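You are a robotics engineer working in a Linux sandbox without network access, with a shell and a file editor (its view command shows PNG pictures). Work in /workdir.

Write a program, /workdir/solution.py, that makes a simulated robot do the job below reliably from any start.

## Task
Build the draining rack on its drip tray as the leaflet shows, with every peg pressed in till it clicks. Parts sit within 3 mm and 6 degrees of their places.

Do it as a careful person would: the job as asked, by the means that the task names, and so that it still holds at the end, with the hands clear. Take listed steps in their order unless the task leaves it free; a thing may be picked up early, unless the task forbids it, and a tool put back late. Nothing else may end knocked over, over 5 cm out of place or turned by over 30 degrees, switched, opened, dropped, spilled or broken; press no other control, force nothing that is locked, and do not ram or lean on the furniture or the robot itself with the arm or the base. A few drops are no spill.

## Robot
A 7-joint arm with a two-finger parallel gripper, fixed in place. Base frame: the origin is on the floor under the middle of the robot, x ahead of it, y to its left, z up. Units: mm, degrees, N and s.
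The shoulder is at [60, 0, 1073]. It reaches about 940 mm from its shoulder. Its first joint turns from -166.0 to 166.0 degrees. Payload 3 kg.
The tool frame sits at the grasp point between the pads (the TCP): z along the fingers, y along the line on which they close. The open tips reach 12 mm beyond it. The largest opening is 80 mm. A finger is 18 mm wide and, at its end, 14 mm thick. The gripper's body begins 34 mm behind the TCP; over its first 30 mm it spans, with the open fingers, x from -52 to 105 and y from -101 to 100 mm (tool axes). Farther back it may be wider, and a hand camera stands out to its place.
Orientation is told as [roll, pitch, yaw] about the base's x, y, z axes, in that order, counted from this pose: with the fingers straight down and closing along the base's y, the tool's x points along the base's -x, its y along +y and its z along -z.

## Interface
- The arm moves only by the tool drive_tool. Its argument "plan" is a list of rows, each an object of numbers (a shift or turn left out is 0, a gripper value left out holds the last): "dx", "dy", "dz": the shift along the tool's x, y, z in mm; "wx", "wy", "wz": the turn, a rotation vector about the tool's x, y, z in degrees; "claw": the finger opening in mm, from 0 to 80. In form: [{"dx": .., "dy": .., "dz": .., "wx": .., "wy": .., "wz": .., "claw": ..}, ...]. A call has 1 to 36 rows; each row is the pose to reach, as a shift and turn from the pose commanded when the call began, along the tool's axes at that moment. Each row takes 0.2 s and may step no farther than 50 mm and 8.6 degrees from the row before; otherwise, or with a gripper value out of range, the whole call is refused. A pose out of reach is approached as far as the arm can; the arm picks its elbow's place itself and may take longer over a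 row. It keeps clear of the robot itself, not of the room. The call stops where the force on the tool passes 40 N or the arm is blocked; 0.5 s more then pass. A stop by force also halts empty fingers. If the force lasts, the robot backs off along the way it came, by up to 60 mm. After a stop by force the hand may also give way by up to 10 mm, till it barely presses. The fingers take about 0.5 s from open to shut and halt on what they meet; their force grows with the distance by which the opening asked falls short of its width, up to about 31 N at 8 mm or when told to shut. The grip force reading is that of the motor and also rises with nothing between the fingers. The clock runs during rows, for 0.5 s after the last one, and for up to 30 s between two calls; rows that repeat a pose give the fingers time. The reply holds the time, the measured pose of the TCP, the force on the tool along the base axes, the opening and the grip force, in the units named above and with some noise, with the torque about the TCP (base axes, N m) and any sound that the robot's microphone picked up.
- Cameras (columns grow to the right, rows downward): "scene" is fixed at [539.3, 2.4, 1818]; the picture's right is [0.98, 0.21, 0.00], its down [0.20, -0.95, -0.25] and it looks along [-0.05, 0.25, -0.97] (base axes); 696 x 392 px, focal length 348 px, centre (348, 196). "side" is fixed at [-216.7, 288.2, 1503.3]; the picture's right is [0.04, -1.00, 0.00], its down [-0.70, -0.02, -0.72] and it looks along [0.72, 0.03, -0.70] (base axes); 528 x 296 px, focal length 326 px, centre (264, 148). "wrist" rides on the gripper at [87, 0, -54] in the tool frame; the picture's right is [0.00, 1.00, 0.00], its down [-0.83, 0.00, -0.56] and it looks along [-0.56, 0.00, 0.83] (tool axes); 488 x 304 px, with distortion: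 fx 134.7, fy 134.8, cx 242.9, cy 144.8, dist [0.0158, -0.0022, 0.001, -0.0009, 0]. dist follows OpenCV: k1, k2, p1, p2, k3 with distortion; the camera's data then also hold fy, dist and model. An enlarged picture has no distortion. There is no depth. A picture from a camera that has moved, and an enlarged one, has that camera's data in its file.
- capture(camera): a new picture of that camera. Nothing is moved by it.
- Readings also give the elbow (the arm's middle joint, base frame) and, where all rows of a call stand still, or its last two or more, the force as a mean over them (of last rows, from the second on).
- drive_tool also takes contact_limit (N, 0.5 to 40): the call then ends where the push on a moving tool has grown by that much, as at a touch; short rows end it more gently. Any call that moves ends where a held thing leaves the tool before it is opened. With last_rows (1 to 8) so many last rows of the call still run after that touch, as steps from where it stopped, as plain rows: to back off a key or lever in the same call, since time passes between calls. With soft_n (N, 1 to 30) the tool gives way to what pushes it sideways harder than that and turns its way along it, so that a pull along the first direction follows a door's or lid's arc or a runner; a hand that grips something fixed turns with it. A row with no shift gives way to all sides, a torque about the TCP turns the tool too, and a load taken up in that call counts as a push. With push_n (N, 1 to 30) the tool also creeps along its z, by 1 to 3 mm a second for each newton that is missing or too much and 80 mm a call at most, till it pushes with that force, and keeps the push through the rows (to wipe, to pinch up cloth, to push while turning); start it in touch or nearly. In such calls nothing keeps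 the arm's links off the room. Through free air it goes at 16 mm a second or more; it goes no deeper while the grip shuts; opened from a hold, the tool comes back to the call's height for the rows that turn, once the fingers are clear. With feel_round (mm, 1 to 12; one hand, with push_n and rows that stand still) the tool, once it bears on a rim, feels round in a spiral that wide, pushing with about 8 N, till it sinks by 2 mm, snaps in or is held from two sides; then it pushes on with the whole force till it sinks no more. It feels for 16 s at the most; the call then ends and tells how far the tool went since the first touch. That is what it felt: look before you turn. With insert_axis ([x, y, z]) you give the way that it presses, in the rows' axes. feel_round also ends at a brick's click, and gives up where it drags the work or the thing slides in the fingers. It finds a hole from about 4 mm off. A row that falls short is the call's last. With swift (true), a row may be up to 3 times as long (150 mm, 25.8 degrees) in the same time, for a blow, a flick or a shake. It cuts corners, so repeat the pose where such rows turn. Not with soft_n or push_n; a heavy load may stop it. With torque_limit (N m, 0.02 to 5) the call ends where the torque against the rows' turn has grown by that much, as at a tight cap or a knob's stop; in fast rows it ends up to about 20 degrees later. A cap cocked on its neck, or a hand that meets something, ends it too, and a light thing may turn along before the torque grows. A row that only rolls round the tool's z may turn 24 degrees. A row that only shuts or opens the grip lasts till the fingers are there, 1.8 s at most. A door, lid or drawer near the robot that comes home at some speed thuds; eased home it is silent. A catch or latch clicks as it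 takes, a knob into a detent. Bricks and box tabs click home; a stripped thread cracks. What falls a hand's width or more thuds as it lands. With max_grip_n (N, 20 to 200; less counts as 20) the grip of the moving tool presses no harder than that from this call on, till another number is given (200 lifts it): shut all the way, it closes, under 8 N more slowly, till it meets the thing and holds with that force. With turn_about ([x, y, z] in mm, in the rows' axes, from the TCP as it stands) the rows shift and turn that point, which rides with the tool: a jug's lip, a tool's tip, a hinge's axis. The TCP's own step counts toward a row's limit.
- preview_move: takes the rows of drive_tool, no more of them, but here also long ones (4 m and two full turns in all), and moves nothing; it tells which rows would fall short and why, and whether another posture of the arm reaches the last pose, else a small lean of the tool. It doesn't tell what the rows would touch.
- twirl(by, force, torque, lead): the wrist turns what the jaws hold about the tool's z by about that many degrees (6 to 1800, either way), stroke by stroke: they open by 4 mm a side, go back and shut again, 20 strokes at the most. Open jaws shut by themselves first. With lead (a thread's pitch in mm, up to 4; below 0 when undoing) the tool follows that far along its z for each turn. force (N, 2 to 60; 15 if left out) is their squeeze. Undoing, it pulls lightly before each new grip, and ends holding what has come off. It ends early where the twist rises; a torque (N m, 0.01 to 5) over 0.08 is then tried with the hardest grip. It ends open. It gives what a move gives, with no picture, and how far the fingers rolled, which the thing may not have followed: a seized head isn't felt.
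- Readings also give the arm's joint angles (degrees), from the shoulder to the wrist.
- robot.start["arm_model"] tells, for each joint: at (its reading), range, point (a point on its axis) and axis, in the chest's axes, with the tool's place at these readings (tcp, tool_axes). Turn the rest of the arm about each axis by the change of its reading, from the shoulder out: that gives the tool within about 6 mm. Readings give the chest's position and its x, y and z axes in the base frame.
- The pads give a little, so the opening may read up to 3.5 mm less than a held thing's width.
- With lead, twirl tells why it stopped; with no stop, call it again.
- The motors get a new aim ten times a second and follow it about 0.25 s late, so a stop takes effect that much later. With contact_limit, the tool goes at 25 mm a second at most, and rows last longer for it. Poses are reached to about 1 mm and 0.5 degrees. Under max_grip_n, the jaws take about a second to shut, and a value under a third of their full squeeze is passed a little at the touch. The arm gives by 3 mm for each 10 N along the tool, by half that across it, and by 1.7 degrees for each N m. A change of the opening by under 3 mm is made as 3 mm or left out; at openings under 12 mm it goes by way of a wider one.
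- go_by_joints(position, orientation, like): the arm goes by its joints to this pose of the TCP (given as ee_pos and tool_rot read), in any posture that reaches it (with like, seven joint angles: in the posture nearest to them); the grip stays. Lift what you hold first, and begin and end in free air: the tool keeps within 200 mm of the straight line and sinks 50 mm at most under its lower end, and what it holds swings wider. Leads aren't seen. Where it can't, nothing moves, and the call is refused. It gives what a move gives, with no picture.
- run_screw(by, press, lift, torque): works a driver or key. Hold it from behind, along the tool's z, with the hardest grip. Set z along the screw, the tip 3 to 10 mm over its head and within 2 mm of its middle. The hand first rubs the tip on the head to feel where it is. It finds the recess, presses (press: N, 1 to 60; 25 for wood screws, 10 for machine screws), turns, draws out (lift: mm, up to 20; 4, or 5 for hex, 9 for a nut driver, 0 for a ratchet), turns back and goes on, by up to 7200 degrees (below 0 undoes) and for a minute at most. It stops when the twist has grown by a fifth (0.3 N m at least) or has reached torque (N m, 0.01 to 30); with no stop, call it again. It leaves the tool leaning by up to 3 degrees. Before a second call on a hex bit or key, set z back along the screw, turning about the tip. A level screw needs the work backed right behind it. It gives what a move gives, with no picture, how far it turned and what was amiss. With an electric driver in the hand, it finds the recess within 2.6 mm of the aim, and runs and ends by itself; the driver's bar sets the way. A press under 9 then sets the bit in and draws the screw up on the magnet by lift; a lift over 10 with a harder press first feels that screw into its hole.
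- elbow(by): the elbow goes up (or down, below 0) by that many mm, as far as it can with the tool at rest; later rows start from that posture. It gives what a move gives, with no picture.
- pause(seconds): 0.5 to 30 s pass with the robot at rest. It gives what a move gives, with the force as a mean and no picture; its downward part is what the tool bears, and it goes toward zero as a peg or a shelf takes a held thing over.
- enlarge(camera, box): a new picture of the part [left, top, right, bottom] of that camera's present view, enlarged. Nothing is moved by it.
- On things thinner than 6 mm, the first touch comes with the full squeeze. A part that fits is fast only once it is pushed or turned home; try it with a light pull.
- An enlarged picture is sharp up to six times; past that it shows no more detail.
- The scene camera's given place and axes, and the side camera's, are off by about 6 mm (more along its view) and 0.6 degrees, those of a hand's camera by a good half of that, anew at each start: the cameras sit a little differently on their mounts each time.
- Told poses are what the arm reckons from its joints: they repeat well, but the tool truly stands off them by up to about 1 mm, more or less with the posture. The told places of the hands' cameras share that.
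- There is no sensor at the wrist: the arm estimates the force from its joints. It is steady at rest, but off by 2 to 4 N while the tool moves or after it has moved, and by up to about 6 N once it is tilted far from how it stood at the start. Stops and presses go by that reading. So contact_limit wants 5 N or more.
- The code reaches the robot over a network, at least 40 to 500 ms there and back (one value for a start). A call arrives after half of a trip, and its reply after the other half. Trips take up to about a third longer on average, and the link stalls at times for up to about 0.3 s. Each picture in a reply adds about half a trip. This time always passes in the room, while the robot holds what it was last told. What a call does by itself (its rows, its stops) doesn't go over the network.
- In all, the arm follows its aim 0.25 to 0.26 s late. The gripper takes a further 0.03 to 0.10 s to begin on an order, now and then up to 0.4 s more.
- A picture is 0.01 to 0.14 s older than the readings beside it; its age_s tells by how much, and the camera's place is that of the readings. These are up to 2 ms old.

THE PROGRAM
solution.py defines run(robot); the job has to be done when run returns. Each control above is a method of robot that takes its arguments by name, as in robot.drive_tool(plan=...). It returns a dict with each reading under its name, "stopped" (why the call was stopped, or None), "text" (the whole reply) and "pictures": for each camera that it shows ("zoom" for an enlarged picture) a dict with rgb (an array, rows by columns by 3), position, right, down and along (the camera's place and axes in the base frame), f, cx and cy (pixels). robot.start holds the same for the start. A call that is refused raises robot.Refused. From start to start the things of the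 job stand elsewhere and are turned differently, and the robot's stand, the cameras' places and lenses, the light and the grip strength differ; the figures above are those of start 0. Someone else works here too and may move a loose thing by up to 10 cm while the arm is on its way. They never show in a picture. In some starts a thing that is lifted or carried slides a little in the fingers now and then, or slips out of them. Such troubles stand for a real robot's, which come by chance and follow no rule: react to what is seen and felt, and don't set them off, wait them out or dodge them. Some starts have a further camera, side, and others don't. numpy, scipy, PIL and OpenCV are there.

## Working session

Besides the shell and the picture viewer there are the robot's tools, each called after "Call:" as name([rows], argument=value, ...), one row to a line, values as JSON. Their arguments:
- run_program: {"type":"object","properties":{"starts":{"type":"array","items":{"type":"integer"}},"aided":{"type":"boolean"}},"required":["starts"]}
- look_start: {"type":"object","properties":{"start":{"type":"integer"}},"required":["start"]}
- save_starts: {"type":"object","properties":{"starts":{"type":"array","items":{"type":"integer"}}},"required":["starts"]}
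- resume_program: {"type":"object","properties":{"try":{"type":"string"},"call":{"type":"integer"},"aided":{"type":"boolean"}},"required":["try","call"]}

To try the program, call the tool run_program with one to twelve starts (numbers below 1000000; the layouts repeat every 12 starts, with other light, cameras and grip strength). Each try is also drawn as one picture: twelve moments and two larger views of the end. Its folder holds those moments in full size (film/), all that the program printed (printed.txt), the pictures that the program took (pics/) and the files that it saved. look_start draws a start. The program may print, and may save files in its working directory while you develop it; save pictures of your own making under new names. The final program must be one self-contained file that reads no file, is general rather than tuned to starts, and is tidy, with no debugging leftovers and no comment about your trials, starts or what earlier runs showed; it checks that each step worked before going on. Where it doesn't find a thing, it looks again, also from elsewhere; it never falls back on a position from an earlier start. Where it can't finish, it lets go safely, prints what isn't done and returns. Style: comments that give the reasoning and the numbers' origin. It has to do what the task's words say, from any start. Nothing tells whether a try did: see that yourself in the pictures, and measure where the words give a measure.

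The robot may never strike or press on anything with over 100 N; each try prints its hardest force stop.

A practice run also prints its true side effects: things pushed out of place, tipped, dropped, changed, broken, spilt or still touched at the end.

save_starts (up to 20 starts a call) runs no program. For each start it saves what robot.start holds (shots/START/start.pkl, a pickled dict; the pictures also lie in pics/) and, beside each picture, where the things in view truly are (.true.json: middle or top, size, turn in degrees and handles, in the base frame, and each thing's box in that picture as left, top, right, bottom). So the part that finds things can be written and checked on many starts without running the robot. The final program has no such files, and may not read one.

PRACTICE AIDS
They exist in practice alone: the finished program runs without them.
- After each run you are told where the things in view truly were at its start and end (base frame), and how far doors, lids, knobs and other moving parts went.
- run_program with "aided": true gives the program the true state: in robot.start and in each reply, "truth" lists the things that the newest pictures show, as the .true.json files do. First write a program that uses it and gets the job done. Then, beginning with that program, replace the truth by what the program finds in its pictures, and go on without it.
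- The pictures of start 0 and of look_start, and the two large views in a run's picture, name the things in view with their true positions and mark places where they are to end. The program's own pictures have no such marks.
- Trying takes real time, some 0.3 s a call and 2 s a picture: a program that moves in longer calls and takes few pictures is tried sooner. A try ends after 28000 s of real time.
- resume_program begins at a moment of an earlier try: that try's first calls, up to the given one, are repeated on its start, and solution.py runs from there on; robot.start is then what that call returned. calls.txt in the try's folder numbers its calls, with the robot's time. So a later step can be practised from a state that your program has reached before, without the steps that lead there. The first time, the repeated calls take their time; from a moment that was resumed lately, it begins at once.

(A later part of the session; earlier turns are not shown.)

```bash
cd /workdir && cat src/p1_geometry.py src/p2_arm.py
```

```text
"""Builds the draining rack on its drip tray, in the order of the leaflet.

The tray is found in the scene camera; everything else is measured with the wrist camera, by fitting
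the outlines of models to enlarged pictures. Each part is looked at afresh before it is taken, and again
in the fingers before it goes in. A peg is in when it is heard to click, any other part when it is seen
in its place. A part that can't be taken in a way that also seats it (it lies on its side, or is far
off) is first put down in a better pose; what keeps the hand from a part is put aside, and back later.

Units are mm, degrees and N. Poses are 4 x 4 matrices in the base frame unless said otherwise.
"""
import itertools
from collections import Counter
from contextlib import suppress
from dataclasses import dataclass
from functools import cached_property

import cv2
import numpy as np
from scipy.linalg import block_diag
from scipy.ndimage import gaussian_filter1d
from scipy.spatial import ConvexHull
from scipy.spatial.transform import Rotation

inv = np.linalg.inv
norm = np.linalg.norm
X, Y, Z = np.eye(3)


class Trouble(Exception):
    """A step went wrong, but may be tried again."""


# ---------------------------------------------------------------------------------------------- poses

def pose(shift=(0, 0, 0), turn=(0, 0, 0)):
    """The pose, or stack of poses, with this shift and this rotation vector."""
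    shift, turn = np.broadcast_arrays(np.asarray(shift, float), np.asarray(turn, float))
    T = np.zeros(shift.shape[:-1] + (4, 4))
    rotation = Rotation.from_rotvec(np.radians(turn).reshape(-1, 3)).as_matrix()
    T[..., :3, :3] = rotation.reshape(shift.shape[:-1] + (3, 3))
    T[..., :3, 3] = shift
    T[..., 3, 3] = 1
    return T


def frame(axes, origin):
    """The pose with these x, y and z axes."""
    T = pose(origin)
    T[:3, :3] = np.transpose(axes)
    return T


def about(axis, angles):
    return pose(turn=np.multiply.outer(angles, axis))


def turn_of(T):
    return Rotation.from_matrix(T[..., :3, :3]).as_rotvec(degrees=True)


def apply(T, points):
    return points @ np.swapaxes(T[..., :3, :3], -1, -2) + T[..., None, :3, 3]


def raised(T, height):
    return pose(np.multiply.outer(height, Z)) @ T


def nudged(T, step):
    """T shifted by step[:3] and turned about its own origin by step[3:], both in the outer axes."""
    moved = pose(turn=step[..., 3:]) @ T
    moved[..., :3, 3] = T[..., :3, 3] + step[..., :3]
    return moved


def angle(a, b):
    """The angle between unit vectors."""
    return np.degrees(np.arccos(np.clip(np.sum(a * b, -1), -1, 1)))


def swing(a, b):
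    """The smallest rotation vector that takes the unit vector a to b."""
    axis = np.cross(a, b)
    return axis / (norm(axis, axis=-1, keepdims=True) + 1e-12) * angle(a, b)[..., None]


DOWN = about(Y, 180)  # the tool at roll, pitch and yaw 0


# --------------------------------------------------------------------------------------------- shapes

def prism(profile, half_width):
    return np.array([(x, y, z) for x, z in profile for y in (-half_width, half_width)], float)


def block(xs, ys, zs):
    return np.array(list(itertools.product(xs, ys, zs)), float)


def lathe(profile, x=0, y=0):
    """A round body from (radius, height) pairs; with 36 sides it is true to 0.4 % of the radius."""
    a = np.radians(np.arange(0, 360, 10))
    return np.vstack([np.c_[x + r * np.cos(a), y + r * np.sin(a), np.full(len(a), z)] for r, z in profile])


class Shape:
    """A body of convex pieces with their colours. Marks are flat outlines on it: (corners, facing, colour)."""

    def __init__(self, pieces, colours=None, marks=()):
        self.pieces, self.marks = pieces, marks
        self.colours = colours if isinstance(colours, list) else [colours] * len(pieces)
        self.planes = [np.unique(ConvexHull(p).equations.round(6), axis=0) for p in pieces]
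        self.skins = {}

    def lowest(self, T):
        return apply(T, np.vstack(self.pieces))[..., 2].min(-1)

    def distance(self, points):
        """About how far the points are outside the body (inside: below 0)."""
        return np.min([(points @ p[:, :3].T + p[:, 3]).max(-1) for p in self.planes], axis=0)

    def skin(self, step):
        """Points all over the surface, about a step apart."""
        if step not in self.skins:
            points = []
            for piece, planes in zip(self.pieces, self.planes):
                ticks = [np.linspace(a, b, int(np.ceil((b - a) / step)) + 1)
                         for a, b in zip(piece.min(0), piece.max(0))]
                grid = np.stack(np.meshgrid(*ticks), -1).reshape(-1, 3)
                gaps = grid @ planes[:, :3].T + planes[:, 3]
                gap, normal = gaps.max(1), planes[gaps.argmax(1), :3]
                points.append((grid - gap[:, None] * normal)[abs(gap) < 0.6 * step])
            points = np.vstack(points)
            self.skins[step] = points[abs(self.distance(points)) < 0.3]
        return self.skins[step]


# All sizes below were measured by fitting these models to close pictures from many sides.

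def notched_bar(half_length, notch, side):
    """The pieces of a 20 x 26 bar with two notches, 21.4 wide and 7 deep, above (side 1) or below."""
    a, b, end = notch - 10.7, notch + 10.7, half_length
    outer = [(b, 6), (b, 11), (b + 2, 13), (end, 13), (end, 6)]
    middle = [(-a, 6), (-a, 11), (2 - a, 13), (a - 2, 13), (a, 11), (a, 6)]
    pieces = [block((-end, end), (-10, 10), (-13, 6)), prism(middle, 10),
              prism(outer, 10), prism(outer, 10) * (-1, 1, 1)]
    return [piece * (1, 1, side) for piece in pieces]


def bar_creases(half_length, notch, side):
    """The outlines of such a bar's flat face and of the three lands opposite, and its long side edges."""
    lands = [(-half_length, -notch - 12.7), (12.7 - notch, notch - 12.7), (notch + 12.7, half_length)]
    faces = [(xs, side) for xs in lands] + [((-half_length, half_length), -side)]
    return ([(block(xs, (-10, 10), (13 * up,)), up * Z, None) for xs, up in faces]
            + [(block(xs, (10 * y,), (13 * up,)), y * Y, None) for xs, up in faces for y in (-1, 1)])


SEAT_U, NOTCH_V, HOLES, PEG_IN_RAIL = 92, 42.5, (-63, -21, 21, 63), 38
RING, SOCKETS = (173, 45), ((150, -55), (198, -55))

# Parts have their origin in their middle and z up as they stand in the rack.
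BEARER_SHAPE = Shape(notched_bar(80, NOTCH_V, 1), "red wood", bar_creases(80, NOTCH_V, 1))
RAIL_SHAPE = Shape(notched_bar(112, SEAT_U, -1), "pale wood",
                   bar_creases(112, SEAT_U, -1) + [(lathe([(6.3, 13)], x), Z, None) for x in HOLES])
# A peg only clicks with its foot down. The foot has a sharp chamfer; a plate peg's top is rounded.
FOOT = [(4.3, -40), (6, -37.7)]
PEG_SHAPE = Shape([lathe(FOOT + [(6, 37.6), (5.5, 39.1), (4, 40)])], "pale wood",
                  [(lathe([(4.5, 40 * end)]), end * Z, None) for end in (1, -1)])
TALL_PEG_SHAPE = Shape([lathe([(r, z - 25) for r, z in FOOT] + [(6, 40)]),
                        lathe([(6, 40), (8.5, 44), (8.5, 58), (5.8, 65)])],
                       ["pale wood", "green"], [(lathe([(5.8, 65)]), Z, None)])
# The pot's wall mirrors what is round it; only its mouth has a colour of its own.
POT_SHAPE = Shape([lathe([(27.5, -45), (27.5, 45)])], None,
                  [(lathe([(25, 45)]), Z, "dark"), (lathe([(27.5, 45)]), Z, None)])
POT_MOUTH = Shape([lathe([(23, 43), (23, 45)])], "dark")
DIVIDER_SHAPE = Shape([lathe([(24, -54), (24, -49)]),
                       block((-22, 22), (-1.5, 1.5), (-49, 30)), block((-1.5, 1.5), (-22, 22), (-49, 30)),
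                       lathe([(7, 30), (7, 51.6), (4.6, 54)])], "green")
# In the pot all mirrors green, so there only its knob and the tops of its fins are looked for, by brightness.
DIVIDER_TOP = Shape(DIVIDER_SHAPE.pieces[-1:], None,
                    [(apply(about(Z, yaw), block((9, 22), (-1.5, 1.5), (30,))), Z, None) for yaw in range(0, 360, 90)])


def tray_fittings():
    """The green brackets, ring and sockets on the tray."""
    def stop(gap, u, v, yaw):
        profile = [(gap, 0), (gap + 5, 0), (gap + 5, 10), (gap + 2, 10), (gap, 7)]
        return apply(pose((u, v, 0), yaw * Z), prism(profile, 7))

    pieces = [lathe([(32, 0), (32, 11.7)], *RING)]
    pieces += [lathe([(11, 0), (11, 18), (10, 19)], *socket) for socket in SOCKETS]
    for u, side in itertools.product((-SEAT_U, SEAT_U), (-1, 1)):
        pieces += [stop(10.65, u, 68 * side, 0), stop(10.65, u, 68 * side, 180), stop(80.7, u, 0, 90 * side)]
    return Shape(pieces, "green")


# The tray's frame: the origin on its floor under the rack's middle, u (x) toward the ring's end and
# v (y) toward the ring's side. The tray stands loose on the board that bears the peg holder, on a table.
# Areas are (u range, v range).
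FITTINGS = tray_fittings()
TRAY_AREA, RIM_Z = ((-115, 225), (-100, 100)), 7.5
BOARD_AREA, BOARD_Z = ((-375, 485), (-185, 149)), -7
TABLE_AREA, TABLE_Z = ((-565, 680), (-220, 300)), -22  # as far as a part may lie on it
HOLDER_U, HOLDER_PLATE_V, HOLDER_TALL_V = (280, 330), (-125, -70, -15, 40), 95
HOLDER = Shape([block((u - 14, u + 14), (-146, 116), (BOARD_Z, BOARD_Z + 16)) for u in HOLDER_U])

# The gripper in the tool frame: body, box on its back, camera, camera stalk and flange.
HAND = Shape([block((-22, 22), (-101, 101), (-100, -34)), block((-52, -20), (-20, 20), (-90, -35)),
              block((68, 108), (-18, 18), (-80, -35)),
              prism([(68, -60), (100, -80), (48, -150), (20, -130)], 12), lathe([(48, -160), (48, -100)])])
FINGER = Shape([block((-9, 9), (0, 14), (-8, 12)),
                np.vstack([block((-9, 9), (0, 14), (-8,)), block((-10, 10), (0, 26), (-20, -36))])])
FINGER_TIP = block((-9, 0, 9), range(0, 15, 2), (12,))


def both_fingers(points, opening):
    """Points of one finger, given from its pad's face, on both fingers at this opening (or openings)."""
    one = points + np.multiply.outer(opening, Y / 2)[..., None, :]
    return np.concatenate([one, one * (1, -1, 1)], -2)


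# ---------------------------------------------------------------------------------------- kinds of parts

def spread(points, count):
    """So many of the points, each as far as can be from the ones before."""
    chosen, gaps = [], norm(points - points.mean(0), axis=1)
    for _ in range(count):
        chosen.append(points[gaps.argmax()])
        gaps = np.minimum(gaps, norm(points - chosen[-1], axis=1))
    return np.array(chosen)


@dataclass(eq=False)
class Kind:
    name: str
    shape: Shape
    symmetries: np.ndarray  # turns that leave the part the same
    rests: list             # (turn from upright, cost of putting it down so or None) for each way it can lie
    holds: list             # (tool in the part's frame, width between the pads, cost)
    entry: float            # how far below the mouth of its seat it ends
    clicks: bool = False
    is_round: bool = False
    telltale: Shape = None  # what to search for by colour, if not the whole shape

    def on_rim(self, tools):
        """Which of these holds keep the finger tips short of a round part's axis."""
        return self.is_round & (norm(tools[..., :2, 3], axis=-1) > 12)

    def foot(self, T):
        """The middle of the lower end, with the part at T."""
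        return T[:3, 3] + T[:3, 2] * self.shape.lowest(UPRIGHT)

    @cached_property
    def probes(self):
        """For each colour: points where the part shows it, and points 8 mm off the part, where it doesn't."""
        shape, rng, probes = self.telltale or self.shape, np.random.default_rng(0), []
        for colour in dict.fromkeys(shape.colours):
            on = Shape([p for p, c in zip(shape.pieces, shape.colours) if c == colour]).skin(2)
            off = on + rng.normal(0, 7, on.shape)
            off = off[abs(shape.distance(off) - 8) < 2]
            probes.append((colour, spread(on, 40), spread(off, 40)))
        return probes

    @cached_property
    def grips(self):
        """Holds that keep the part off the hand: poses (hold, symmetry, 4, 4), widths and costs."""
        tools, widths, costs = (np.array(column) for column in zip(*self.holds))
        skin = self.shape.skin(4)
        skin = skin[::max(1, len(skin) // 600)]
        fits = np.array([HAND.distance(apply(inv(tool), skin)).min() > 3 for tool in tools])
        return self.symmetries @ tools[fits, None], widths[fits], costs[fits]


def bar_holds(along):
    """Across either pair of faces, from any side, at several places, leans and depths."""
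    holds = []
    for roll, x, sink, lean, flip in itertools.product(
            (0, 90, 180), along, (10, 5, 0, -3, -8), (-60, -45, -30, -15, 0, 15, 30, 45, 60), (0, 180)):
        height, width = (20, 26) if roll == 90 else (26, 20)
        if sink < 0 and (lean or abs(x) > 20):
            continue  # the very tips of the pads hold a bar only near its middle
        tool = about(X, roll) @ pose((x, 0, height / 2 - sink), lean * Y) @ about(Z, flip) @ DOWN
        holds.append((tool, width, abs(x) / 40 + {10: 0, 5: 0.4, 0: 0.9, -3: 1.4, -8: 6}[sink]))
    return holds


def round_holds(width, heights, spins=(0,), short=0, leans=(*range(0, 60, 10), *range(60, 181, 15))):
    """Across a round part, at (height, cost) pairs along it, at leans from its axis, so far short of that axis."""
    return [(about(Z, spin) @ pose((side * short, 0, z), side * lean * Y) @ DOWN, width, cost)
            for (z, cost), spin, lean, side in itertools.product(heights, spins, leans, (1, -1))
            if side == 1 or lean % 180]


def tip_holds(width, heights, axis_height, leans=(60, 75, 90, 105, 120)):
    """For a thin part that lies on the bench: the finger tips, 18 wide and 12 long, stay 0.7 above that."""
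    return [hold for lean in leans for hold in round_holds(
        width, heights, leans=[lean], short=np.dot((9, 12), abs(about(Z, lean)[:2, 0])) + 0.7 - axis_height)]


def pegged_rail(count):
    """A rail with its first pegs in. They keep the hand off its middle, but then one of them is a handle."""
    pegs = [pose((x, 0, PEG_IN_RAIL)) for x in HOLES[:count]]
    shape = Shape(RAIL_SHAPE.pieces + [apply(T, PEG_SHAPE.pieces[0].clip((-6, -6, -25), None)) for T in pegs],
                  "pale wood", RAIL_SHAPE.marks[:len(RAIL_SHAPE.marks) - len(HOLES)])
    handles = round_holds(12, [(16, 0.5)], spins=(0, 180), leans=(0, 15, 30, 45))
    return Kind("rail", shape, pose()[None], [(UPRIGHT, 0), (about(X, 90), 3), (about(X, -90), 3)],
                RAIL.holds + [(T @ tool, width, cost) for T in pegs[1:3] for tool, width, cost in handles], RAIL.entry)


ANY_TURN, QUARTER_TURNS, HALF_TURNS = (about(Z, np.arange(0, 360, step)) for step in (15, 90, 180))
UPRIGHT, LYING, UPSIDE_DOWN = pose(), about(Y, 90), about(X, 180)
BAR_RESTS = [(UPRIGHT, 0), (about(X, 90), 0), (UPSIDE_DOWN, 1), (about(Y, 90), 1)]

BEARER = Kind("bearer", BEARER_SHAPE, HALF_TURNS, BAR_RESTS, bar_holds((-65, -20, 0, 20, 65)), 10)
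RAIL = Kind("rail", RAIL_SHAPE, HALF_TURNS, BAR_RESTS, bar_holds((-72, -42, -20, 0, 20, 42, 72)), 14)
RAILS = [RAIL] + [pegged_rail(count) for count in (1, 2, 3, 4)]
# Deep holds cost least: they keep a part that slides a little. A peg that lies along the tray's low rim
# can just be pinched with one finger resting on that rim.
PEG = Kind("plate peg", PEG_SHAPE, ANY_TURN, [(UPRIGHT, 3), (LYING, 0), (UPSIDE_DOWN, 4)],
           round_holds(12, [(12, 0), (20, 1), (30, 2), (0, 2), (-20, 2)])
           + tip_holds(12, [(z, 3) for z in (30, 15, 0, -15, -30)], 6)
           + tip_holds(12, [(z, 6) for z in (25, 12, 0, -12, -25)], 6 - RIM_Z, leans=[90]),
           15, clicks=True, is_round=True)
TALL_PEG = Kind("tall peg", TALL_PEG_SHAPE, ANY_TURN, [(UPRIGHT, 3), (about(Y, 88.8), 0)],
                round_holds(17, [(46, 0), (52, 0.5)]) + round_holds(12, [(20, 1)])
                + tip_holds(17, [(50, 2)], 8.5) + tip_holds(12, [(15, 3), (-20, 3), (-50, 5)], 7),
                19, clicks=True, is_round=True)
POT = Kind("pot", POT_SHAPE, ANY_TURN, [(UPRIGHT, 0), (LYING, 2), (UPSIDE_DOWN, None)],
           round_holds(55, [(20, 0), (28, 0.3), (36, 0.7), (0, 1), (-30, 2)]) + round_holds(55, [(36, 1.5)], short=5)
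           + round_holds(55, [(36, 1), (39, 2)], short=3, leans=(35, 45, 55)), 12, is_round=True, telltale=POT_MOUTH)
# A lying divider rests on its disc and on two fins, with the knob 5.5 degrees down. It is taken by its knob,
# or by its disc where the knob is hemmed in.
DIVIDER = Kind("divider", DIVIDER_SHAPE, QUARTER_TURNS,
               [(UPRIGHT, 0), (about(Y, 95.5) @ about(Z, 45), 0)],
               round_holds(14, [(47, 0)], range(0, 90, 15))
               + round_holds(48, [(-51.5, 4)], (30, 45, 60), leans=range(60, 121, 15)), 86)


# ------------------------------------------------------------------------------------------------ arm

class Arm:
    """The robot's controls in terms of poses, and what the arm can reach."""

    def __init__(self, robot):
        self.robot, self.state = robot, robot.start
        model = robot.start["arm_model"]
        chest = frame(robot.start["chest axes"], robot.start["chest position"])
        self.zero, self.limits = np.array(model["at"]), np.array(model["range"])
        self.axes = np.array(model["axis"]) @ chest[:3, :3].T
        self.pivots = apply(chest, np.array(model["point"]))
        self.tool = chest @ frame(model["tool_axes"], model["tcp"])
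        self.shoulder = self.pivots[0]
        self.aim = self.pose  # the commanded pose, from which rows count
        self.holding = self.clicked = False

    @property
    def pose(self):
        rotation = Rotation.from_euler("xyz", self.state["tool_rot"], degrees=True)
        return pose(self.state["ee_pos"], rotation.as_rotvec(degrees=True)) @ DOWN

    @property
    def width(self):
        return self.state["width"]

    @property
    def push(self):
        """How hard the tool presses down."""
        return self.state["wrist_force"][2]

    def bearing(self, points):
        offset = points - self.shoulder
        return np.degrees(np.arctan2(offset[..., 1], offset[..., 0]))

    def forward(self, joints):
        """The tool's poses, and each joint's axis and pivot, for a stack of joint angles."""
        T, axes, pivots = pose(np.zeros((len(joints), 3))), [], []
        for axis, pivot, change in zip(self.axes, self.pivots, (joints - self.zero).T):
            axes.append(T[:, :3, :3] @ axis)
            pivots.append(T[:, :3, :3] @ pivot + T[:, :3, 3])
            T = T @ pose(pivot) @ about(axis, change) @ pose(-pivot)
        return T @ self.tool, np.stack(axes, 1), np.stack(pivots, 1)

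    @staticmethod
    def lean_and_yaw(T, near):
        """The tool's turn as a lean from straight down after a yaw, which is taken close to near."""
        lean = swing(-Z, T[..., :3, 2])
        yaw = turn_of(pose(turn=-lean) @ T @ DOWN)[..., 2]
        return lean, near + (yaw - near + 180) % 360 - 180

    def solve(self, T):
        """Joint angles with the elbow up for a stack of poses, their strain (inf: out of reach), pivots."""
        bearing = self.bearing(T[:, :3, 3] - 250 * T[:, :3, 2])
        middle = self.limits[6].mean()
        joints = np.tile([0.0, 15, 0, 95, 0, 70, 0], (len(T), 1))
        joints[:, 0], joints[:, 6] = bearing, bearing - self.lean_and_yaw(T, bearing - middle)[1]
        mobility = np.array([1, 1, 0.05, 1, 1, 1, 1])  # the arm itself hardly swings its elbow aside
        for _ in range(14):  # damped Newton steps, in which 300 mm count as much as a radian
            now, axes, pivots = self.forward(joints)
            error = np.c_[(T - now)[:, :3, 3] / 300, np.radians(turn_of(T @ inv(now)))]
            jacobian = np.concatenate([np.cross(axes, now[:, None, :3, 3] - pivots) / 300, axes], 2)
            weighted = jacobian * mobility[:, None]
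            normal = np.swapaxes(jacobian, 1, 2) @ weighted + 0.002 * np.eye(6)
            step = np.degrees(weighted @ np.linalg.solve(normal, error[..., None]))[..., 0]
            joints += step * np.minimum(1, 25 / (abs(step).max(1, keepdims=True) + 1e-9))
        joints[:, 6] = middle + (joints[:, 6] - middle + 180) % 360 - 180
        limits = self.limits.copy()
        limits[3, 0] = 24  # about here the arm is stretched straight
        spare = np.minimum(joints - limits[:, 0], limits[:, 1] - joints).min(1)
        reached = (norm(error, axis=1) < 0.005) & (spare > 10)
        return joints, np.where(reached, np.maximum(0, 30 - spare) / 10, np.inf), pivots

    def eased(self, poses):
        """Of poses in the order of liking, the first that is easy to reach, else the first within reach."""
        strain = self.solve(poses)[1]
        return poses[np.argmax((strain < 1.5) * 1 + np.isfinite(strain))]

    def path(self, goal, stride=45, turn=8):
        """Poses on the straight way to the goal, a row apart. The wrist turns the way its range allows."""
        start = self.aim
        here, there = self.state["joint angles"], self.solve(goal[None])[0][0]
        lean0, yaw0 = self.lean_and_yaw(start, here[0] + here[2] - here[6])
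        small = norm(turn_of(goal @ inv(start))) < 10
        lean1, yaw1 = self.lean_and_yaw(goal, yaw0 if small else there[0] + there[2] - there[6])
        shift = (goal - start)[:3, 3]
        rows = int(max(norm(shift) / stride, (abs(yaw1 - yaw0) + norm(lean1 - lean0)) / turn)) + 1
        t = np.linspace(0, 1, rows + 1)[1:, None]
        yaws = about(Z, yaw0 + t[:, 0] * (yaw1 - yaw0))
        return pose(start[:3, 3] + t * shift, lean0 + t * (lean1 - lean0)) @ yaws @ DOWN

    def listen(self, reply):
        heard = [line for line in reply["text"].splitlines() if line.startswith("heard")]
        self.clicked |= any(word in line for line in heard for word in ("snap", "click"))
        return reply

    def drive(self, steps, claw=None, **options):
        """One call with rows given as poses in the tool's frame."""
        rows = [dict(zip(("dx", "dy", "dz", "wx", "wy", "wz"), map(float, (*step[:3, 3], *turn_of(step)))))
                for step in steps]
        if claw is not None:
            rows = [dict(row, claw=float(claw)) for row in rows]
        self.state = self.listen(self.robot.drive_tool(plan=rows, **options))
        way, self.aim = self.aim[:3, :3] @ steps[-1][:3, 3], self.aim @ steps[-1]
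        lag = np.r_[(self.pose - self.aim)[:3, 3], turn_of(self.pose @ inv(self.aim))]
        if self.state["stopped"] and "contact_limit" in options:  # the command stays on its line
            self.aim = pose(way * (lag[:3] @ way) / (way @ way)) @ self.aim
        elif self.state["stopped"] or "push_n" in options:
            self.aim = self.pose
        elif abs(self.push) < 6:
            # The arm moves in steps of about 1 mm and 0.5 degrees, so chasing a small lag only rocks it.
            self.aim = nudged(self.aim, lag * (1 if norm(lag) > 3 else 0.2))
        if self.holding and self.width < 6:  # the thinnest part is 12 wide
            self.holding = False
            raise Trouble("it slipped out of the fingers")

    def go(self, goal, claw=None):
        """Goes straight through free air; a held part is spared jolts."""
        poses = self.path(goal, 30, 6) if self.holding else self.path(goal)
        # 20 rows turn by less than 180 degrees, so their rotation vectors can't be mistaken.
        for part in np.array_split(poses, -(-len(poses) // 20)):
            self.drive(inv(self.aim) @ part, claw)
            if self.state["stopped"] or norm((self.pose - part[-1])[:3, 3]) > 40:
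                raise Trouble("the arm did not get there")

    def settle(self, goal):
        """Goes to a pose that has to be met as well as the arm can."""
        for _ in range(4):
            self.go(goal)
            left = inv(self.pose) @ goal
            if norm(left[:3, 3]) < 1.3 and norm(turn_of(left)) < 0.8:
                return
        if norm(left[:3, 3]) > 2.5 or norm(turn_of(left)) > 2:
            raise Trouble("the arm did not get there")

    def slide(self, shift, limit=None, stride=10):
        """A slow straight move, which ends at a touch of limit N. Tells whether it touched."""
        rows = min(36, int(norm(shift) / stride) + 1)
        steps = np.linspace(0, 1, rows + 1)[1:, None] * (self.aim[:3, :3].T @ shift)
        self.drive(pose(steps), **({"contact_limit": limit} if limit else {}))
        return bool(self.state["stopped"])

    def grip(self, opening):
        self.holding = False
        self.drive([pose()] * 2, opening)
```

```bash
cd /workdir && cat src/p3_plan.py
```

```text
# ---------------------------------------------------------------------------------------------- room

class HeightMap:
    """The highest point over each 2 mm cell of the bench, in the tray's frame.

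    What is clear of this map at some pose is clear straight above it too, so the hand always comes
    from above and leaves upward.
    """

    CELL, ORIGIN, SIZE = 2, np.array([-900, -500]), (950, 550)

    def __init__(self, tray, parts):
        self.tray, self.to_tray = tray, inv(tray)
        ticks = [o + self.CELL * np.arange(n) for o, n in zip(self.ORIGIN, self.SIZE)]
        u, v = np.meshgrid(*ticks, indexing="ij")
        heights = np.full(self.SIZE, TABLE_Z, np.float32)
        heights[self.within(u, v, BOARD_AREA)] = BOARD_Z
        heights[self.within(u, v, TRAY_AREA)] = RIM_Z
        heights[self.within(u, v, TRAY_AREA, -4)] = 0
        things = [(FITTINGS, tray), (HOLDER, tray)] + [(part.kind.shape, part.pose) for part in parts]
        for shape, T in things:
            points = apply(self.to_tray @ T, shape.skin(1.5))
            np.maximum.at(heights, self.cells(points), points[:, 2])
        self.solid = heights
        # The leaflet leans back by about 50 degrees, somewhere behind the tray: a ramp keeps the hand off.
        ramp = np.minimum(TABLE_Z + (v - 160) * np.tan(np.radians(55)), 330)
        behind = self.within(u, v, ((-450, 260), (160, 600)))
        self.maps = {0: np.where(behind, np.maximum(heights, ramp), heights).astype(np.float32)}

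    @staticmethod
    def within(u, v, area, margin=0):
        (u0, u1), (v0, v1) = area
        return (u >= u0 - margin) & (u <= u1 + margin) & (v >= v0 - margin) & (v <= v1 + margin)

    def cells(self, points):
        return tuple(np.clip((points[..., k] - self.ORIGIN[k]) / self.CELL + 0.5, 0, self.SIZE[k] - 1).astype(int)
                     for k in (0, 1))

    def top(self, points, margin):
        """The greatest height within margin of points in the tray's frame (margin below 0: the least)."""
        if margin not in self.maps:
            size = 2 * (abs(margin) // self.CELL) + 1
            disc = cv2.getStructuringElement(cv2.MORPH_ELLIPSE, (size, size))
            self.maps[margin] = (cv2.dilate if margin > 0 else cv2.erode)(self.maps[0], disc)
        return self.maps[margin][self.cells(points)]

    def lift(self, T, points):
        """How far points that ride on the poses T stay above what is truly under them."""
        points = apply(self.to_tray @ T, points)
        return (points[..., 2] - self.solid[self.cells(points)]).min(-1)

    def clearance(self, T, points, margin):
        """How far points that ride on the poses T stay above whatever lies within margin of them."""
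        points = apply((self.to_tray @ T).astype(np.float32), points.astype(np.float32))
        return (points[..., 2] - self.top(points, margin)).min(-1)


# ------------------------------------------------------------------------------------------ planning

@dataclass
class Plan:
    pick: np.ndarray     # the tool where it takes the part
    opening: float       # of the fingers on their way down
    width: float         # of the part between them
    in_hand: np.ndarray  # the part in the tool's frame
    target: np.ndarray   # where the part goes
    final: bool          # whether that is its seat


class Planner:
    """Chooses how to hold a part, and where to put it down in between if no one hold does the job.

    Costs are rough grades: 0 is ideal, and putting a part down once more costs REGRIP.
    """

    REGRIP = 5
    RELEASE = 10     # the fingers open by this much to let go
    MOST_LEAN = 78   # of the tool from straight down; beyond that the wrist comes too near the bench
    PRESS_LEAN = 45  # at more of a lean a peg is only stood in its hole, and then gripped anew from above

    def __init__(self, arm, room):
        self.arm, self.room = arm, room

    def rate(self, tools, openings, margin=2):
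        """The cost of having the tool at each of these poses, with the fingers at these openings."""
        room = self.room
        fingers = both_fingers(FINGER.skin(7), openings)
        cost = np.where(room.clearance(tools, fingers, margin) > 0.5, 0.0, np.inf)
        ok = np.isfinite(cost)
        cost[ok] += np.where(room.clearance(tools[ok], HAND.skin(12), 6) > 2, 0, np.inf)
        ok = np.isfinite(cost)
        if not ok.any():
            return cost
        tools = tools[ok]
        _, strain, pivots = self.arm.solve(tools)
        reached = np.isfinite(strain)
        if reached.any():  # the hand also has to get away again: back along itself, then up
            away = raised(tools[reached] @ pose(-30 * Z), 100)
            strain[reached] = np.maximum(strain[reached], self.arm.solve(away)[1])
        # Forearm and wrist are about 60 thick in radius, round the line from the elbow to the flange.
        links = np.stack([(pivots[:, 3] + pivots[:, 4]) / 2, pivots[:, 4], apply(tools, -207 * Z[None])[:, 0]], 1)
        strain[room.clearance(pose(), links, 60) < 75] = np.inf
        tight = (0.5 * (room.clearance(tools, fingers[ok], margin + 4) < 2.5)
                 + 1.5 * (room.clearance(tools, HAND.skin(12), 12) < 6))
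        lean = angle(tools[:, :3, 2], -Z)
        cost[ok] = strain + tight + (lean / 30) ** 2 + 2 * (lean > 65)
        return cost

    def grade(self, kind, places, spare, misfit=3, aside=0):
        """For the part at each place and each hold: the best symmetry's cost, its index and the tool's pose.

        The fingers always close along a level line; the pads turn a part that is askew by up to misfit.
        """
        grips, widths, _ = kind.grips
        tools = places[:, None, None] @ grips @ pose(aside * Y)
        closing = tools[..., :3, 1]
        askew = np.degrees(np.arcsin(np.clip(abs(closing[..., 2]), 0, 1)))
        usable = (askew < misfit) & (angle(tools[..., :3, 2], -Z) < self.MOST_LEAN)
        level = closing[usable] * (1, 1, 0)
        turns = swing(closing[usable], level / norm(level, axis=1, keepdims=True))
        tools[usable] = nudged(tools[usable], np.c_[np.zeros_like(turns), turns])
        openings = np.broadcast_to(np.minimum(widths + spare, 80)[:, None], usable.shape)
        cost = np.full(usable.shape, np.inf)
        for chunk in np.array_split(np.argwhere(usable), usable.sum() // 2000 + 1):
            at = tuple(chunk.T)
            cost[at] = self.rate(tools[at], openings[at]) + askew[at] / 15
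        # Of equal ways, take the one with the camera on the robot's side: the wrist turns least.
        outward = tools[..., :3, 3] - self.arm.shoulder
        cost += 0.1 * (1 + np.sum(tools[..., :2, 0] * outward[..., :2], -1) / norm(outward[..., :2], axis=-1))
        best = cost.argmin(2)
        return cost.min(2), best, np.take_along_axis(tools, best[..., None, None, None], 2)[:, :, 0]

    def stopovers(self, kind, near, avoid=()):
        """Poses in which the part could be put down on a free, flat piece of the board, and their costs."""
        room = self.room
        (u0, u1), (v0, v1) = BOARD_AREA
        spots = np.array([(u, v, BOARD_Z) for u in range(u0, u1, 15) for v in range(v0, v1, 15)], float)
        reach = norm(apply(room.tray, spots)[:, :2] - self.arm.shoulder[:2], axis=1)
        crowded = sum(np.clip(room.top(spots, margin) - RIM_Z, 0, 60) / 60 for margin in (40, 70, 110))
        cost = crowded + abs(reach - 580) / 150 + norm(apply(room.tray, spots) - near, axis=1) / 500
        for point in avoid:
            cost += np.maximum(0, 250 - norm(apply(room.tray, spots) - point, axis=1)) / 20
        places, costs = [], []
        for rest, rest_cost in kind.rests:
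            if rest_cost is None:
                continue
            for yaw in (0,) if kind.is_round and rest[2, 2] > 0.9 else range(0, 360, 45):
                turned = about(Z, yaw) @ rest
                skin = apply(turned, kind.shape.skin(8))
                feet = spots[:, None] + skin[skin[:, 2] < skin[:, 2].min() + 25]
                flat = (room.top(feet, 24).max(1) <= BOARD_Z) & (room.top(feet, -10).min(1) >= BOARD_Z)
                if flat.any():
                    best = np.where(flat, cost, np.inf).argmin()
                    places.append(room.tray @ pose(spots[best] - kind.shape.lowest(turned) * Z) @ turned)
                    costs.append(self.REGRIP + rest_cost + cost[best] / 2)
        return np.array(places), np.array(costs)

    def parking(self, part, in_hand, width):
        """Where a part can be put down as it is held now."""
        stops, costs = self.stopovers(part.kind, part.pose[:3, 3])
        if len(stops):
            places = (stops[:, None] @ part.kind.symmetries).reshape(-1, 4, 4)
            tools = places @ inv(in_hand)
            costs = np.repeat(costs, len(part.kind.symmetries))
            costs[(abs(tools[:, 2, 1]) > 0.1) | (angle(tools[:, :3, 2], -Z) > self.MOST_LEAN + 5)] = np.inf
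            ok = np.isfinite(costs)
            costs[ok] += self.rate(tools[ok], np.full(ok.sum(), min(80, width + 24)))
            if np.isfinite(costs.min()):
                return places[costs.argmin()]
        raise Trouble("there is no place to put it down")

    def run_up(self, tool, opening):
        """From where the tool comes to this pose, as a shift: back along itself if that is free, else up."""
        back = -30 * tool[:3, 2]
        poses = pose(np.outer((0.33, 0.67, 1), back)) @ tool
        free = (self.room.clearance(poses, HAND.skin(12), 6).min() > 2
                and self.room.clearance(poses, both_fingers(FINGER.skin(7), opening), 2).min() > 0.5)
        return back if free else 30 * Z

    def rests_on_tips(self, tools, openings):
        return self.room.lift(tools, both_fingers(FINGER_TIP, openings)) < 1.5

    def picks(self, kind, T):
        """For each hold of a part at T: the cost of taking it so, the tool's pose and the fingers' opening."""
        if kind.is_round:  # count its turns from a level line: across the arm's reach, or across itself
            level = np.cross(Z, T[:3, 3] - self.arm.shoulder if abs(T[2, 2]) > 0.995 else T[:3, 2])
            level = np.cross(np.cross(T[:3, 2], level), T[:3, 2])
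            level /= norm(level)
            T = frame([np.cross(level, T[:3, 2]), level, T[:3, 2]], T[:3, 3])
        grips, widths, _ = kind.grips
        # Open wide where there is room, as that forgives an error in the part's place. Where there is
        # little, a lying peg may be taken off centre: it rolls to the middle as the fingers close.
        ways = [(24, 0, 0), (10, 0, 0.7)] + [(8, 4, 2), (8, -4, 2)] * int(kind.clicks and abs(T[2, 2]) < 0.2)
        options = []
        for spare, aside, penalty in ways:
            (cost,), _, (tools,) = self.grade(kind, T[None], spare, 25, aside)
            openings = np.minimum(widths + spare, 80)
            cost[kind.on_rim(grips[:, 0]) & ~self.rests_on_tips(tools, openings)] = np.inf
            options.append((cost + penalty, tools, openings))
        costs, tools, openings = (np.array(column) for column in zip(*options))
        best = costs.argmin(0), np.arange(len(widths))
        return costs[best], tools[best], openings[best]

    def plan(self, part, seat, avoid=(), rng=None):
        """The next handling of a part, or None. With no seat it is put aside, away from the points to avoid.

        With rng, good holds are shuffled, to get another one.
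        """
        kind = part.kind
        grips, widths, hold_cost = kind.grips
        if rng is not None:
            hold_cost = hold_cost + rng.uniform(0, 1.5, len(hold_cost))
        pick_cost, picks, openings = self.picks(kind, part.pose)
        if np.isinf(pick_cost.min()):
            return None
        places, symmetry = pose()[None], np.zeros((1, len(widths)), int)
        direct = np.full(symmetry.shape, np.inf)
        if seat is not None:
            places = seat[None]
            direct, symmetry, tools = self.grade(kind, places, self.RELEASE)
            lean = angle(tools[..., :3, 2], -Z)
            direct += np.where(kind.clicks & (lean > self.PRESS_LEAN), self.REGRIP - 1,
                               2 * (lean / 30) ** 2 + hold_cost)  # seating wants a straight, firm hold
        onward = direct  # for each place and hold: the cost from putting the part down there to the end
        if np.min(pick_cost + hold_cost + direct) > self.REGRIP + 2:
            stops, stop_costs = self.stopovers(kind, part.pose[:3, 3], avoid)
            if len(stops):
                stop_cost, stop_symmetry, _ = self.grade(kind, stops, 24)
                for _ in range(3):  # a bar on its side may need three: into the open, on end, upright
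                    remaining = 0 if seat is None else (stop_cost + hold_cost + onward.min(0)).min(1)
                    onward = np.vstack([direct, stop_cost + (stop_costs + remaining)[:, None]])
                places, symmetry = np.vstack([places, stops]), np.vstack([symmetry, stop_symmetry])
        total = pick_cost + hold_cost + onward
        if np.isinf(total.min()):
            return None
        place, hold = np.unravel_index(total.argmin(), total.shape)
        return Plan(pick=picks[hold], opening=openings[hold], width=widths[hold],
                    in_hand=inv(grips[hold, symmetry[place, hold]]), target=places[place], final=place == 0)

    def shove(self, part):
        """For a peg that lies along a wall: a start for the shut fingers behind its end, and the shift that
        pushes it lengthwise to where it can be taken. None if there is no such stroke."""
        kind, T, room = part.kind, part.pose, self.room
        if not kind.clicks or abs(T[2, 2]) > 0.1:
            return None
        half, axis = -kind.shape.lowest(UPRIGHT), T[:3, 2] * (1, 1, 0) / norm(T[:2, 2])
        core = np.outer(np.linspace(-half, half, 40), Z)
        strokes = []
        for way in (axis, -axis):
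            for length in range(15, 300, 15):
                moved = pose(length * way) @ T
                if not 3 < room.lift(moved, core) < 10:  # it would run into something, or off an edge
                    break
                if np.isfinite(self.picks(kind, moved)[0].min()):
                    # The shut tips are 28 long along the way; they start 4 behind it and 4 over the bench.
                    behind = frame([np.cross(way, Z), way, Z], T[:3, 3] - (half + 18) * way + 10 * Z)
                    starts = (behind @ pose(np.outer(np.arange(-6, 7), X))[:, None] @ HALF_TURNS @ DOWN)
                    starts, shift = starts.reshape(-1, 4, 4), (length + 10) * way
                    costs = np.max([self.rate(pose(share * shift) @ starts, np.zeros(len(starts)), margin=0)
                                    for share in np.linspace(0, 1, length // 15 + 2)], axis=0)
                    costs += norm((starts - behind)[:, :3, 3], axis=1) / 20 + length / 100
                    costs += room.clearance(starts, both_fingers(FINGER.skin(7), 0), 2) < 0.5
                    strokes.append((costs.min(), starts[costs.argmin()], shift))
                    break
        cost, *stroke = min(strokes, key=lambda item: item[0], default=(np.inf,))
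        return stroke if np.isfinite(cost) else None
```

```bash
cd /workdir && sed -n 1,340p src/p5_job.py
```

```text
# ------------------------------------------------------------------------------------------------ job

@dataclass(eq=False)
class Part:
    kind: Kind
    pose: np.ndarray
    seated: bool = False
    strayed: bool = False  # it fell or was moved, so a peg may have changed ends
    blocked: bool = False  # the hand found no way to it


@dataclass(eq=False)
class Seat:
    kind: Kind
    offset: np.ndarray  # the part's pose there, from the one part that carries it, else from the tray
    on: tuple = ()      # the seats of the parts that carry it
    part: Part = None   # known once it has been in there

    @property
    def filled(self):
        return self.part is not None and self.part.seated


def leaflet():
    """The seats in the order of the leaflet's steps; of the rails the one by the ring gets its pegs first."""
    bearers = [Seat(BEARER, pose((u, 0, 13), 90 * Z)) for u in (SEAT_U, -SEAT_U)]
    rails = [Seat(RAIL, pose((0, v, 25)), tuple(bearers)) for v in (NOTCH_V, -NOTCH_V)]
    pegs = [Seat(PEG, pose((u, 0, PEG_IN_RAIL)), (rail,)) for rail in rails for u in HOLES]
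    pot = Seat(POT, pose((*RING, 45)))
    tall_pegs = [Seat(TALL_PEG, pose((*socket, 65))) for socket in SOCKETS]
    return [*bearers, *rails, *pegs, pot, Seat(DIVIDER, pose(13 * Z), (pot,)), *tall_pegs]


class Job:
    BENCH_Z = 750  # about the height of the bench; the tray's own is then measured
    # An empty hand travels this high over the tray: above the tallest part, even one that was moved.
    SAFE_HEIGHT = 165
    # Shifts away from the robot, the smallest first, for a pose in free air that is too far or too near.
    DETOURS = np.array(sorted(range(-400, 201, 20), key=abs))

    def __init__(self, robot):
        self.robot, self.arm = robot, Arm(robot)
        self.camera = Camera()
        self.lens = robot.start["pictures"]["wrist"]
        self.eye = inv(self.arm.pose) @ View(self.lens, self.camera).told  # in the tool's frame
        self.tray, self.parts, self.seats = None, [], leaflet()
        self.load = None      # the held part and its pose in the tool's frame
        self.jostled = False  # whether the loose tray may have been pushed since it was last measured
        self.rng = np.random.default_rng(0)

    def others(self, part):
        return [other for other in self.parts if other is not part]

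    def room(self, without=None):
        return HeightMap(self.tray, self.others(without))

    def on_tray(self, part):
        return HeightMap.within(*(inv(self.tray) @ part.pose)[:2, 3], TRAY_AREA, 10)

    def carrier(self, seat):
        """The shape and the measured pose, made level, of what a seat is reckoned from."""
        if len(seat.on) != 1:
            return FITTINGS, self.tray
        part = seat.on[0].part
        return part.kind.shape, pose(part.pose[:3, 3], turn_of(part.pose)[2] * Z)

    def target(self, seat):
        return self.carrier(seat)[1] @ seat.offset

    # ---- moving and looking

    def travel(self, goal, claw=None):
        """Up, across and down: as low as is safe with a part, so that one that slips doesn't fall far."""
        arm = self.arm
        height = 0
        if self.tray is not None:
            openings = np.linspace(arm.width, arm.width if claw is None else claw, 3)
            points = [HAND.skin(12), *both_fingers(FINGER.skin(7), openings)]
            if self.load:
                points.append(apply(self.load[1], self.load[0].kind.shape.skin(8)))
            else:
                height = self.tray[2, 3] + self.SAFE_HEIGHT
            way = np.vstack([arm.aim[None], arm.path(goal, 12, 4)])
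            room = self.room(self.load and self.load[0])
            height = max(height, np.max(way[:, 2, 3] + 15 - room.clearance(way, np.vstack(points), 20)))
        (*rise, top), (*descent, over) = self.climb(arm.aim, height), self.climb(goal, height)
        for via in (*rise, top)[1:]:
            arm.go(via)
        arm.go(over, claw)
        for via in descent[::-1]:
            arm.go(via)

    def climb(self, T, height):
        """The way from T straight up to this height. If that is out of reach, it bends after 100 mm."""
        if height < T[2, 3] + 1:
            return [T]
        top = raised(T, height - T[2, 3])
        if height < T[2, 3] + 100 or np.isfinite(self.arm.solve(top[None])[1][0]):
            return [T, top]
        outward = about(Z, self.arm.bearing(top[:3, 3]))[:3, 0]
        return [T, raised(T, 100), self.arm.eased(pose(np.outer(self.DETOURS, outward)) @ top)]

    def shoot(self, points=None, zoom=4):
        """A wrist picture from where the hand is: of all that it sees, or closed in on these points."""
        size = np.array(self.lens["rgb"].shape[1::-1])
        middle, share = size / 2, 1
        if points is not None:
            seen = apply(inv(self.arm.pose @ self.eye), points)
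            pixels = (self.lens["cx"], self.lens["cy"]) + self.lens["f"] * seen[:, :2] / np.maximum(seen[:, 2:], 10)
            low, high = np.clip(pixels.min(0) - 14, 0, size), np.clip(pixels.max(0) + 14, 0, size)
            share = np.clip(np.max((high - low) / size), 1 / zoom, 1)
            middle = np.clip((low + high) / 2, share * size / 2, size - share * size / 2)
        box = np.r_[middle - share * size / 2, middle + share * size / 2]
        reply = self.arm.listen(self.robot.enlarge(camera="wrist", box=[int(round(edge)) for edge in box]))
        return View(reply["pictures"]["zoom"], self.camera, self.arm.pose, self.arm.width)

    def hover(self, point, height, ahead=0, aside=0, yaw=0, lean=0, claw=80):
        """Takes the hand over a point, the camera on the robot's side; or as near to that as it can."""
        bearing = self.arm.bearing(point)
        shifts = self.DETOURS
        offsets = np.c_[ahead + shifts, np.full(len(shifts), aside), height + np.maximum(-shifts, 0) / 3]
        poses = pose(point, bearing * Z) @ pose(offsets, yaw * Z) @ about(Y, -lean) @ DOWN
        if self.tray is not None:
            short = self.tray[2, 3] + self.SAFE_HEIGHT - poses[:, 2, 3]
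            poses = self.over_all(raised(poses, np.maximum(short, 0)), claw)
        self.travel(self.arm.eased(poses), claw)

    def over_all(self, poses, opening):
        """The poses, raised where need be so that the hand stays 30 mm clear of all that is known."""
        hand = np.vstack([HAND.skin(12), both_fingers(FINGER.skin(7), opening)])
        return raised(poses, np.maximum(30 - self.room().clearance(poses, hand, 30), 0))

    def look(self, part, T, yaw=0):
        """Two close views, 110 mm apart, of a part that is thought to be at T."""
        corners = apply(T, np.vstack(part.kind.shape.pieces))
        top = np.r_[T[:2, 3], corners[:, 2].max()]
        offsets = corners - top
        radii = norm(offsets[:, :2], axis=1)
        facing = about(Z, self.arm.bearing(top))[:3, :3]
        # Views from along a lying part would tell little of its height: they are taken across it.
        across = np.cross(Z, offsets[radii.argmax()]) / radii.max() if radii.max() > 35 else facing[:, 1]
        nearer = 1 if (self.arm.pose[:3, 3] - top) @ across > 0 else -1
        views = []
        for side in (nearer, -nearer):
            ahead, aside, _ = 55 * side * across @ facing
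            self.hover(top, 85 + 0.7 * radii.max(), ahead, aside, yaw)
            views.append(self.shoot(corners))
            views[-1].cover(self.others(part))
        return views

    # ---- finding things

    def find_tray(self):
        """Finds the tray from the ceiling, then from above it, and calibrates the wrist camera on it."""
        arm, middle = self.arm, np.array([[np.mean(TRAY_AREA[0]), 0, 0]])
        for swivel in (0, -70, 70):  # the arm may hide too much: then it swings aside
            if swivel:
                aside = about(Z, arm.bearing(arm.pose[:3, 3]) + swivel)
                self.travel(pose(arm.shoulder) @ aside @ pose((400, 0, 50)) @ DOWN)
            size = self.robot.start["pictures"]["scene"]["rgb"].shape
            view = View(self.robot.enlarge(camera="scene", box=[0, 0, size[1], size[0]])["pictures"]["zoom"], Camera())
            axis = view.pose[:3, 2]
            centre = view.pose[:3, 3] + axis * (self.BENCH_Z - view.pose[2, 3]) / axis[2]
            likeness, rough = match_tray(view, centre, 600, 8, (330, 130), range(0, 360, 5), [self.BENCH_Z])
            if likeness < 0.45:
                continue
            centre = apply(rough, middle)[0]
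            self.hover(centre, 300, ahead=-40)
            wide = self.shoot()
            yaws = turn_of(rough)[2] + np.add.outer((0, 180), range(-8, 9, 2)).ravel()
            likeness, tray = match_tray(wide, centre, 130, 3, (40, 40), yaws, self.BENCH_Z + np.arange(-48, 49, 8))
            if likeness < 0.65:
                continue
            self.tray = tray
            # Views from different distances, sides and leans tell the camera's errors from the tray's place.
            centre, corners = apply(tray, middle)[0], apply(tray, np.vstack(FITTINGS.pieces))
            views, pad_views = [self.shoot(corners)], []
            for height, ahead, yaw, lean in ((200, -70, 0, 25), (200, -20, 80, 0), (200, -20, -80, 0),
                                             (180, 30, 0, -22)):
                self.hover(centre, height, ahead, yaw=yaw, lean=lean)
                views.append(self.shoot(corners))
            for opening in (30, 70):  # leaning back, the camera has the white tray behind the pads
                self.hover(tray[:3, 3], 130, ahead=-45, lean=-22, claw=opening)
                pad_views.append(self.shoot(apply(arm.pose, both_fingers(FINGER.skin(7), opening))))
            self.camera.white = tray_white(views, tray)
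            self.tray, match = calibrate(views, pad_views, tray)
            if match.support > 0.7:
                return
            self.tray, self.camera.mount = None, pose()
        raise Trouble("the tray was not found")

    def track_tray(self):
        """Measures the tray anew if it may have been pushed. What sits on it has gone along."""
        if not self.jostled:
            return
        corners, views = apply(self.tray, np.vstack(FITTINGS.pieces)), []
        for aside in (-50, 50):
            self.hover(corners.mean(0), 200, -20, aside)
            views.append(self.shoot(corners))
            views[-1].cover(self.parts)
        tray, match = fit_pose(views, FITTINGS, self.tray, np.diag((5.0, 5, 0.3, 0, 0, 2)), (10, 8, 6, 4, 2.5, 1.5))
        move, self.jostled = tray @ inv(self.tray), False
        # Two views are good to about 1 mm, so a smaller change is no news.
        if match.support > 0.6 and norm((apply(move, corners) - corners)[:, :2], axis=1).max() > 1.5:
            move[2, 3] = 0
            self.tray = move @ self.tray
            for part in self.parts:
                if part.seated:
                    part.pose = move @ part.pose

    def survey(self, spots, yaw=0):
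        """Wide views from high over these places in the tray's frame."""
        views = []
        for spot in apply(self.tray, np.array(spots, float)):
            self.hover(spot, 290, ahead=-50, yaw=yaw)
            views.append(self.shoot(apply(pose(spot, self.arm.bearing(spot) * Z),
                                          block((-200, 230), (-280, 280), (0,)))))
        return views

    def survey_bench(self, again=False):
        along = np.arange(-420, 600, 190) + 95 * again
        if norm(self.arm.pose[:3, 3] - apply(self.tray, 600 * X[None])) < 600:
            along = along[::-1]
        return self.survey([(u, 40 if again else -30, 0) for u in along], yaw=40 * again)

    def confirm(self, part, guess):
        """Looks closely where the part may be, and takes its pose from that if it is there."""
        room, views = self.room(part), self.look(part, guess)
        T, match = measure(views, part.kind, guess, room)
        if 0.55 < match.support < 0.76:  # in doubt: glare and shadows fall differently from another side
            views += self.look(part, T, yaw=60)
            T, match = max((measure(views, part.kind, start, room) for start in (guess, T)),
                           key=lambda item: item[1].quality)
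        taken = any(other.kind.shape.distance(apply(inv(other.pose), T[None, :3, 3]))[0] < 2
                    for other in self.others(part) if other.kind is not POT)  # by a part that is known already
        if taken or not is_there(views, part.kind.shape, T, match):
            return False
        known = part.pose is not None and norm((T - part.pose)[:3, 3]) < 25 and angle(T[:3, 2], part.pose[:3, 2]) < 45
        part.pose = T
        if part.kind is PEG and not known:
            self.tell_ends(part)
        return True

    def tell_ends(self, peg):
        """Looks at both ends of a peg that has fallen, from 45 degrees above, to see which is its foot."""
        peg.strayed = True
        if abs(peg.pose[2, 2]) > 0.9:  # one that still stands is taken to be the right way up
            peg.pose = peg.pose @ UPSIDE_DOWN if peg.pose[2, 2] < 0 else peg.pose
            return
        axis, scores = peg.pose[:3, 2], []
        bearing = self.arm.bearing(peg.pose[:3, 3])
        yaw = (np.degrees(np.arctan2(axis[1], axis[0])) - bearing) % 180 - 90  # the hand's length along the peg
        for end in (-1, 1):
            eye = peg.pose[:3, 3] + 140 * end * axis * (1, 1, 0)
            above = pose(eye + 55 * Z, (bearing + yaw) * Z) @ pose(60 * X) @ DOWN
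            detours = pose(np.outer(self.DETOURS, about(Z, bearing)[:3, 0]))
            self.travel(self.arm.eased(self.over_all(detours @ above, 80)), 80)
            view = self.shoot(apply(peg.pose, 40 * end * Z[None]), zoom=6)
            view.cover(self.others(peg))
            T, _ = fit_pose([view], PEG.shape, peg.pose, freedom(peg.pose, (0.7, 0.7, 0.7), (0.5, 0.5, 0)), (2, 1))
            scores.append(footness(view, T))
        if scores[1] > scores[0]:
            peg.pose = peg.pose @ UPSIDE_DOWN

    def search(self, part, views, near=None):
        for view in views:
            view.cover(self.others(part))
        found = candidates(views, part.kind, self.room(part), near)
        if part.kind.clicks:  # a peg may also have rolled close beside or under another part
            found += candidates(views, part.kind, HeightMap(self.tray, []), near)
        likeliest = []
        for T, score in sorted(found, key=lambda item: -item[1]):
            if score > 0.3 and all(norm((T - other)[:3, 3]) > 15 for other in likeliest):
                likeliest.append(T)
        return any(self.confirm(part, T) for T in likeliest[:3])

    def locate(self, part):
        """Finds a part afresh: where it was last, then round there, then all over the bench, twice."""
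        if self.confirm(part, part.pose):
            return
        last = part.pose[:3, 3]
        spot = apply(inv(self.tray), last[None])[0] * (1, 1, 0)
        if not (self.search(part, self.survey([spot - 80 * X, spot + 80 * X]), last)
                or self.search(part, self.survey_bench()) or self.search(part, self.survey_bench(again=True))):
            raise Trouble("it was not found")

    def find_parts(self):
        """Pegs are looked for in their holder when their turn comes; all other parts lie anywhere."""
        for kind, rows, half in ((PEG, HOLDER_PLATE_V, 40), (TALL_PEG, [HOLDER_TALL_V], 65)):
            self.parts += [Part(kind, self.tray @ pose((u, v, BOARD_Z + half))) for v in rows for u in HOLDER_U]
        missing = [POT, DIVIDER, RAIL, RAIL, BEARER, BEARER]
        for again in (False, True):
            views = self.survey_bench(again)
            for kind in list(missing):
                part = Part(kind, None)
                if self.search(part, views):
                    self.parts.append(part)
                    missing.remove(kind)
            if not missing:
                return
        raise Trouble("not found: " + ", ".join(kind.name for kind in missing))

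    def notice_changes(self, part):
        """Loose parts nearby that are no longer where they were are found again, so as not to hit them."""
        view = self.shoot()
        for other in self.others(part):
            if not other.seated and not other.kind.clicks and norm((other.pose - part.pose)[:3, 3]) < 330:
                view.cover(self.others(other))
                T, match = fit_pose([view], other.kind.shape, other.pose, np.diag((2.0, 2, 0, 0, 0, 1)), (4, 3))
                if match.length > 25 and match.support < 0.45:
                    self.locate(other)

    # ---- handling

    def take(self, part, plan):
        arm, shape, planner = self.arm, part.kind.shape, Planner(self.arm, self.room(part))
        run_up = planner.run_up(plan.pick, plan.opening)
        start = pose(run_up) @ plan.pick
        # A last look, with the finger tips clear of the part: it may have been moved meanwhile.
        above = raised(start, max(0, apply(part.pose, shape.skin(8))[:, 2].max() + 25 - start[2, 3]))
        self.travel(above, plan.opening)
        view = self.shoot(apply(part.pose, shape.skin(8)))
        view.cover(self.others(part))
        T, match = fit_pose([view], shape, part.pose, np.diag((2.0, 2, 0.3, 0.3, 0.3, 1)))
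        if match.length > 40 and (match.support < 0.5 or norm((T - part.pose)[:3, 3]) > 4):
            raise Trouble("it is no longer where it was")
        if above[2, 3] > start[2, 3] + 1 and arm.slide((start - arm.aim)[:3, 3], 10):
            raise Trouble("the hand met something")
        arm.settle(start)
        if arm.slide(-run_up, 10) and norm((arm.pose - plan.pick)[:3, 3]) > 3:
            arm.slide(run_up / 2)
            raise Trouble("the fingers met something")
        if planner.rests_on_tips(plan.pick, plan.opening) and not arm.state["stopped"]:
            arm.slide(-3 * Z, 6, stride=1)  # a thin part that lies flat needs the tips right down on the bench
        if part.kind.on_rim(inv(plan.in_hand)):
            arm.slide(-1.2 * Z)  # about 4 N keep the tips from riding up on the peg
        self.jostled |= self.on_tray(part)
        arm.grip(0)
```

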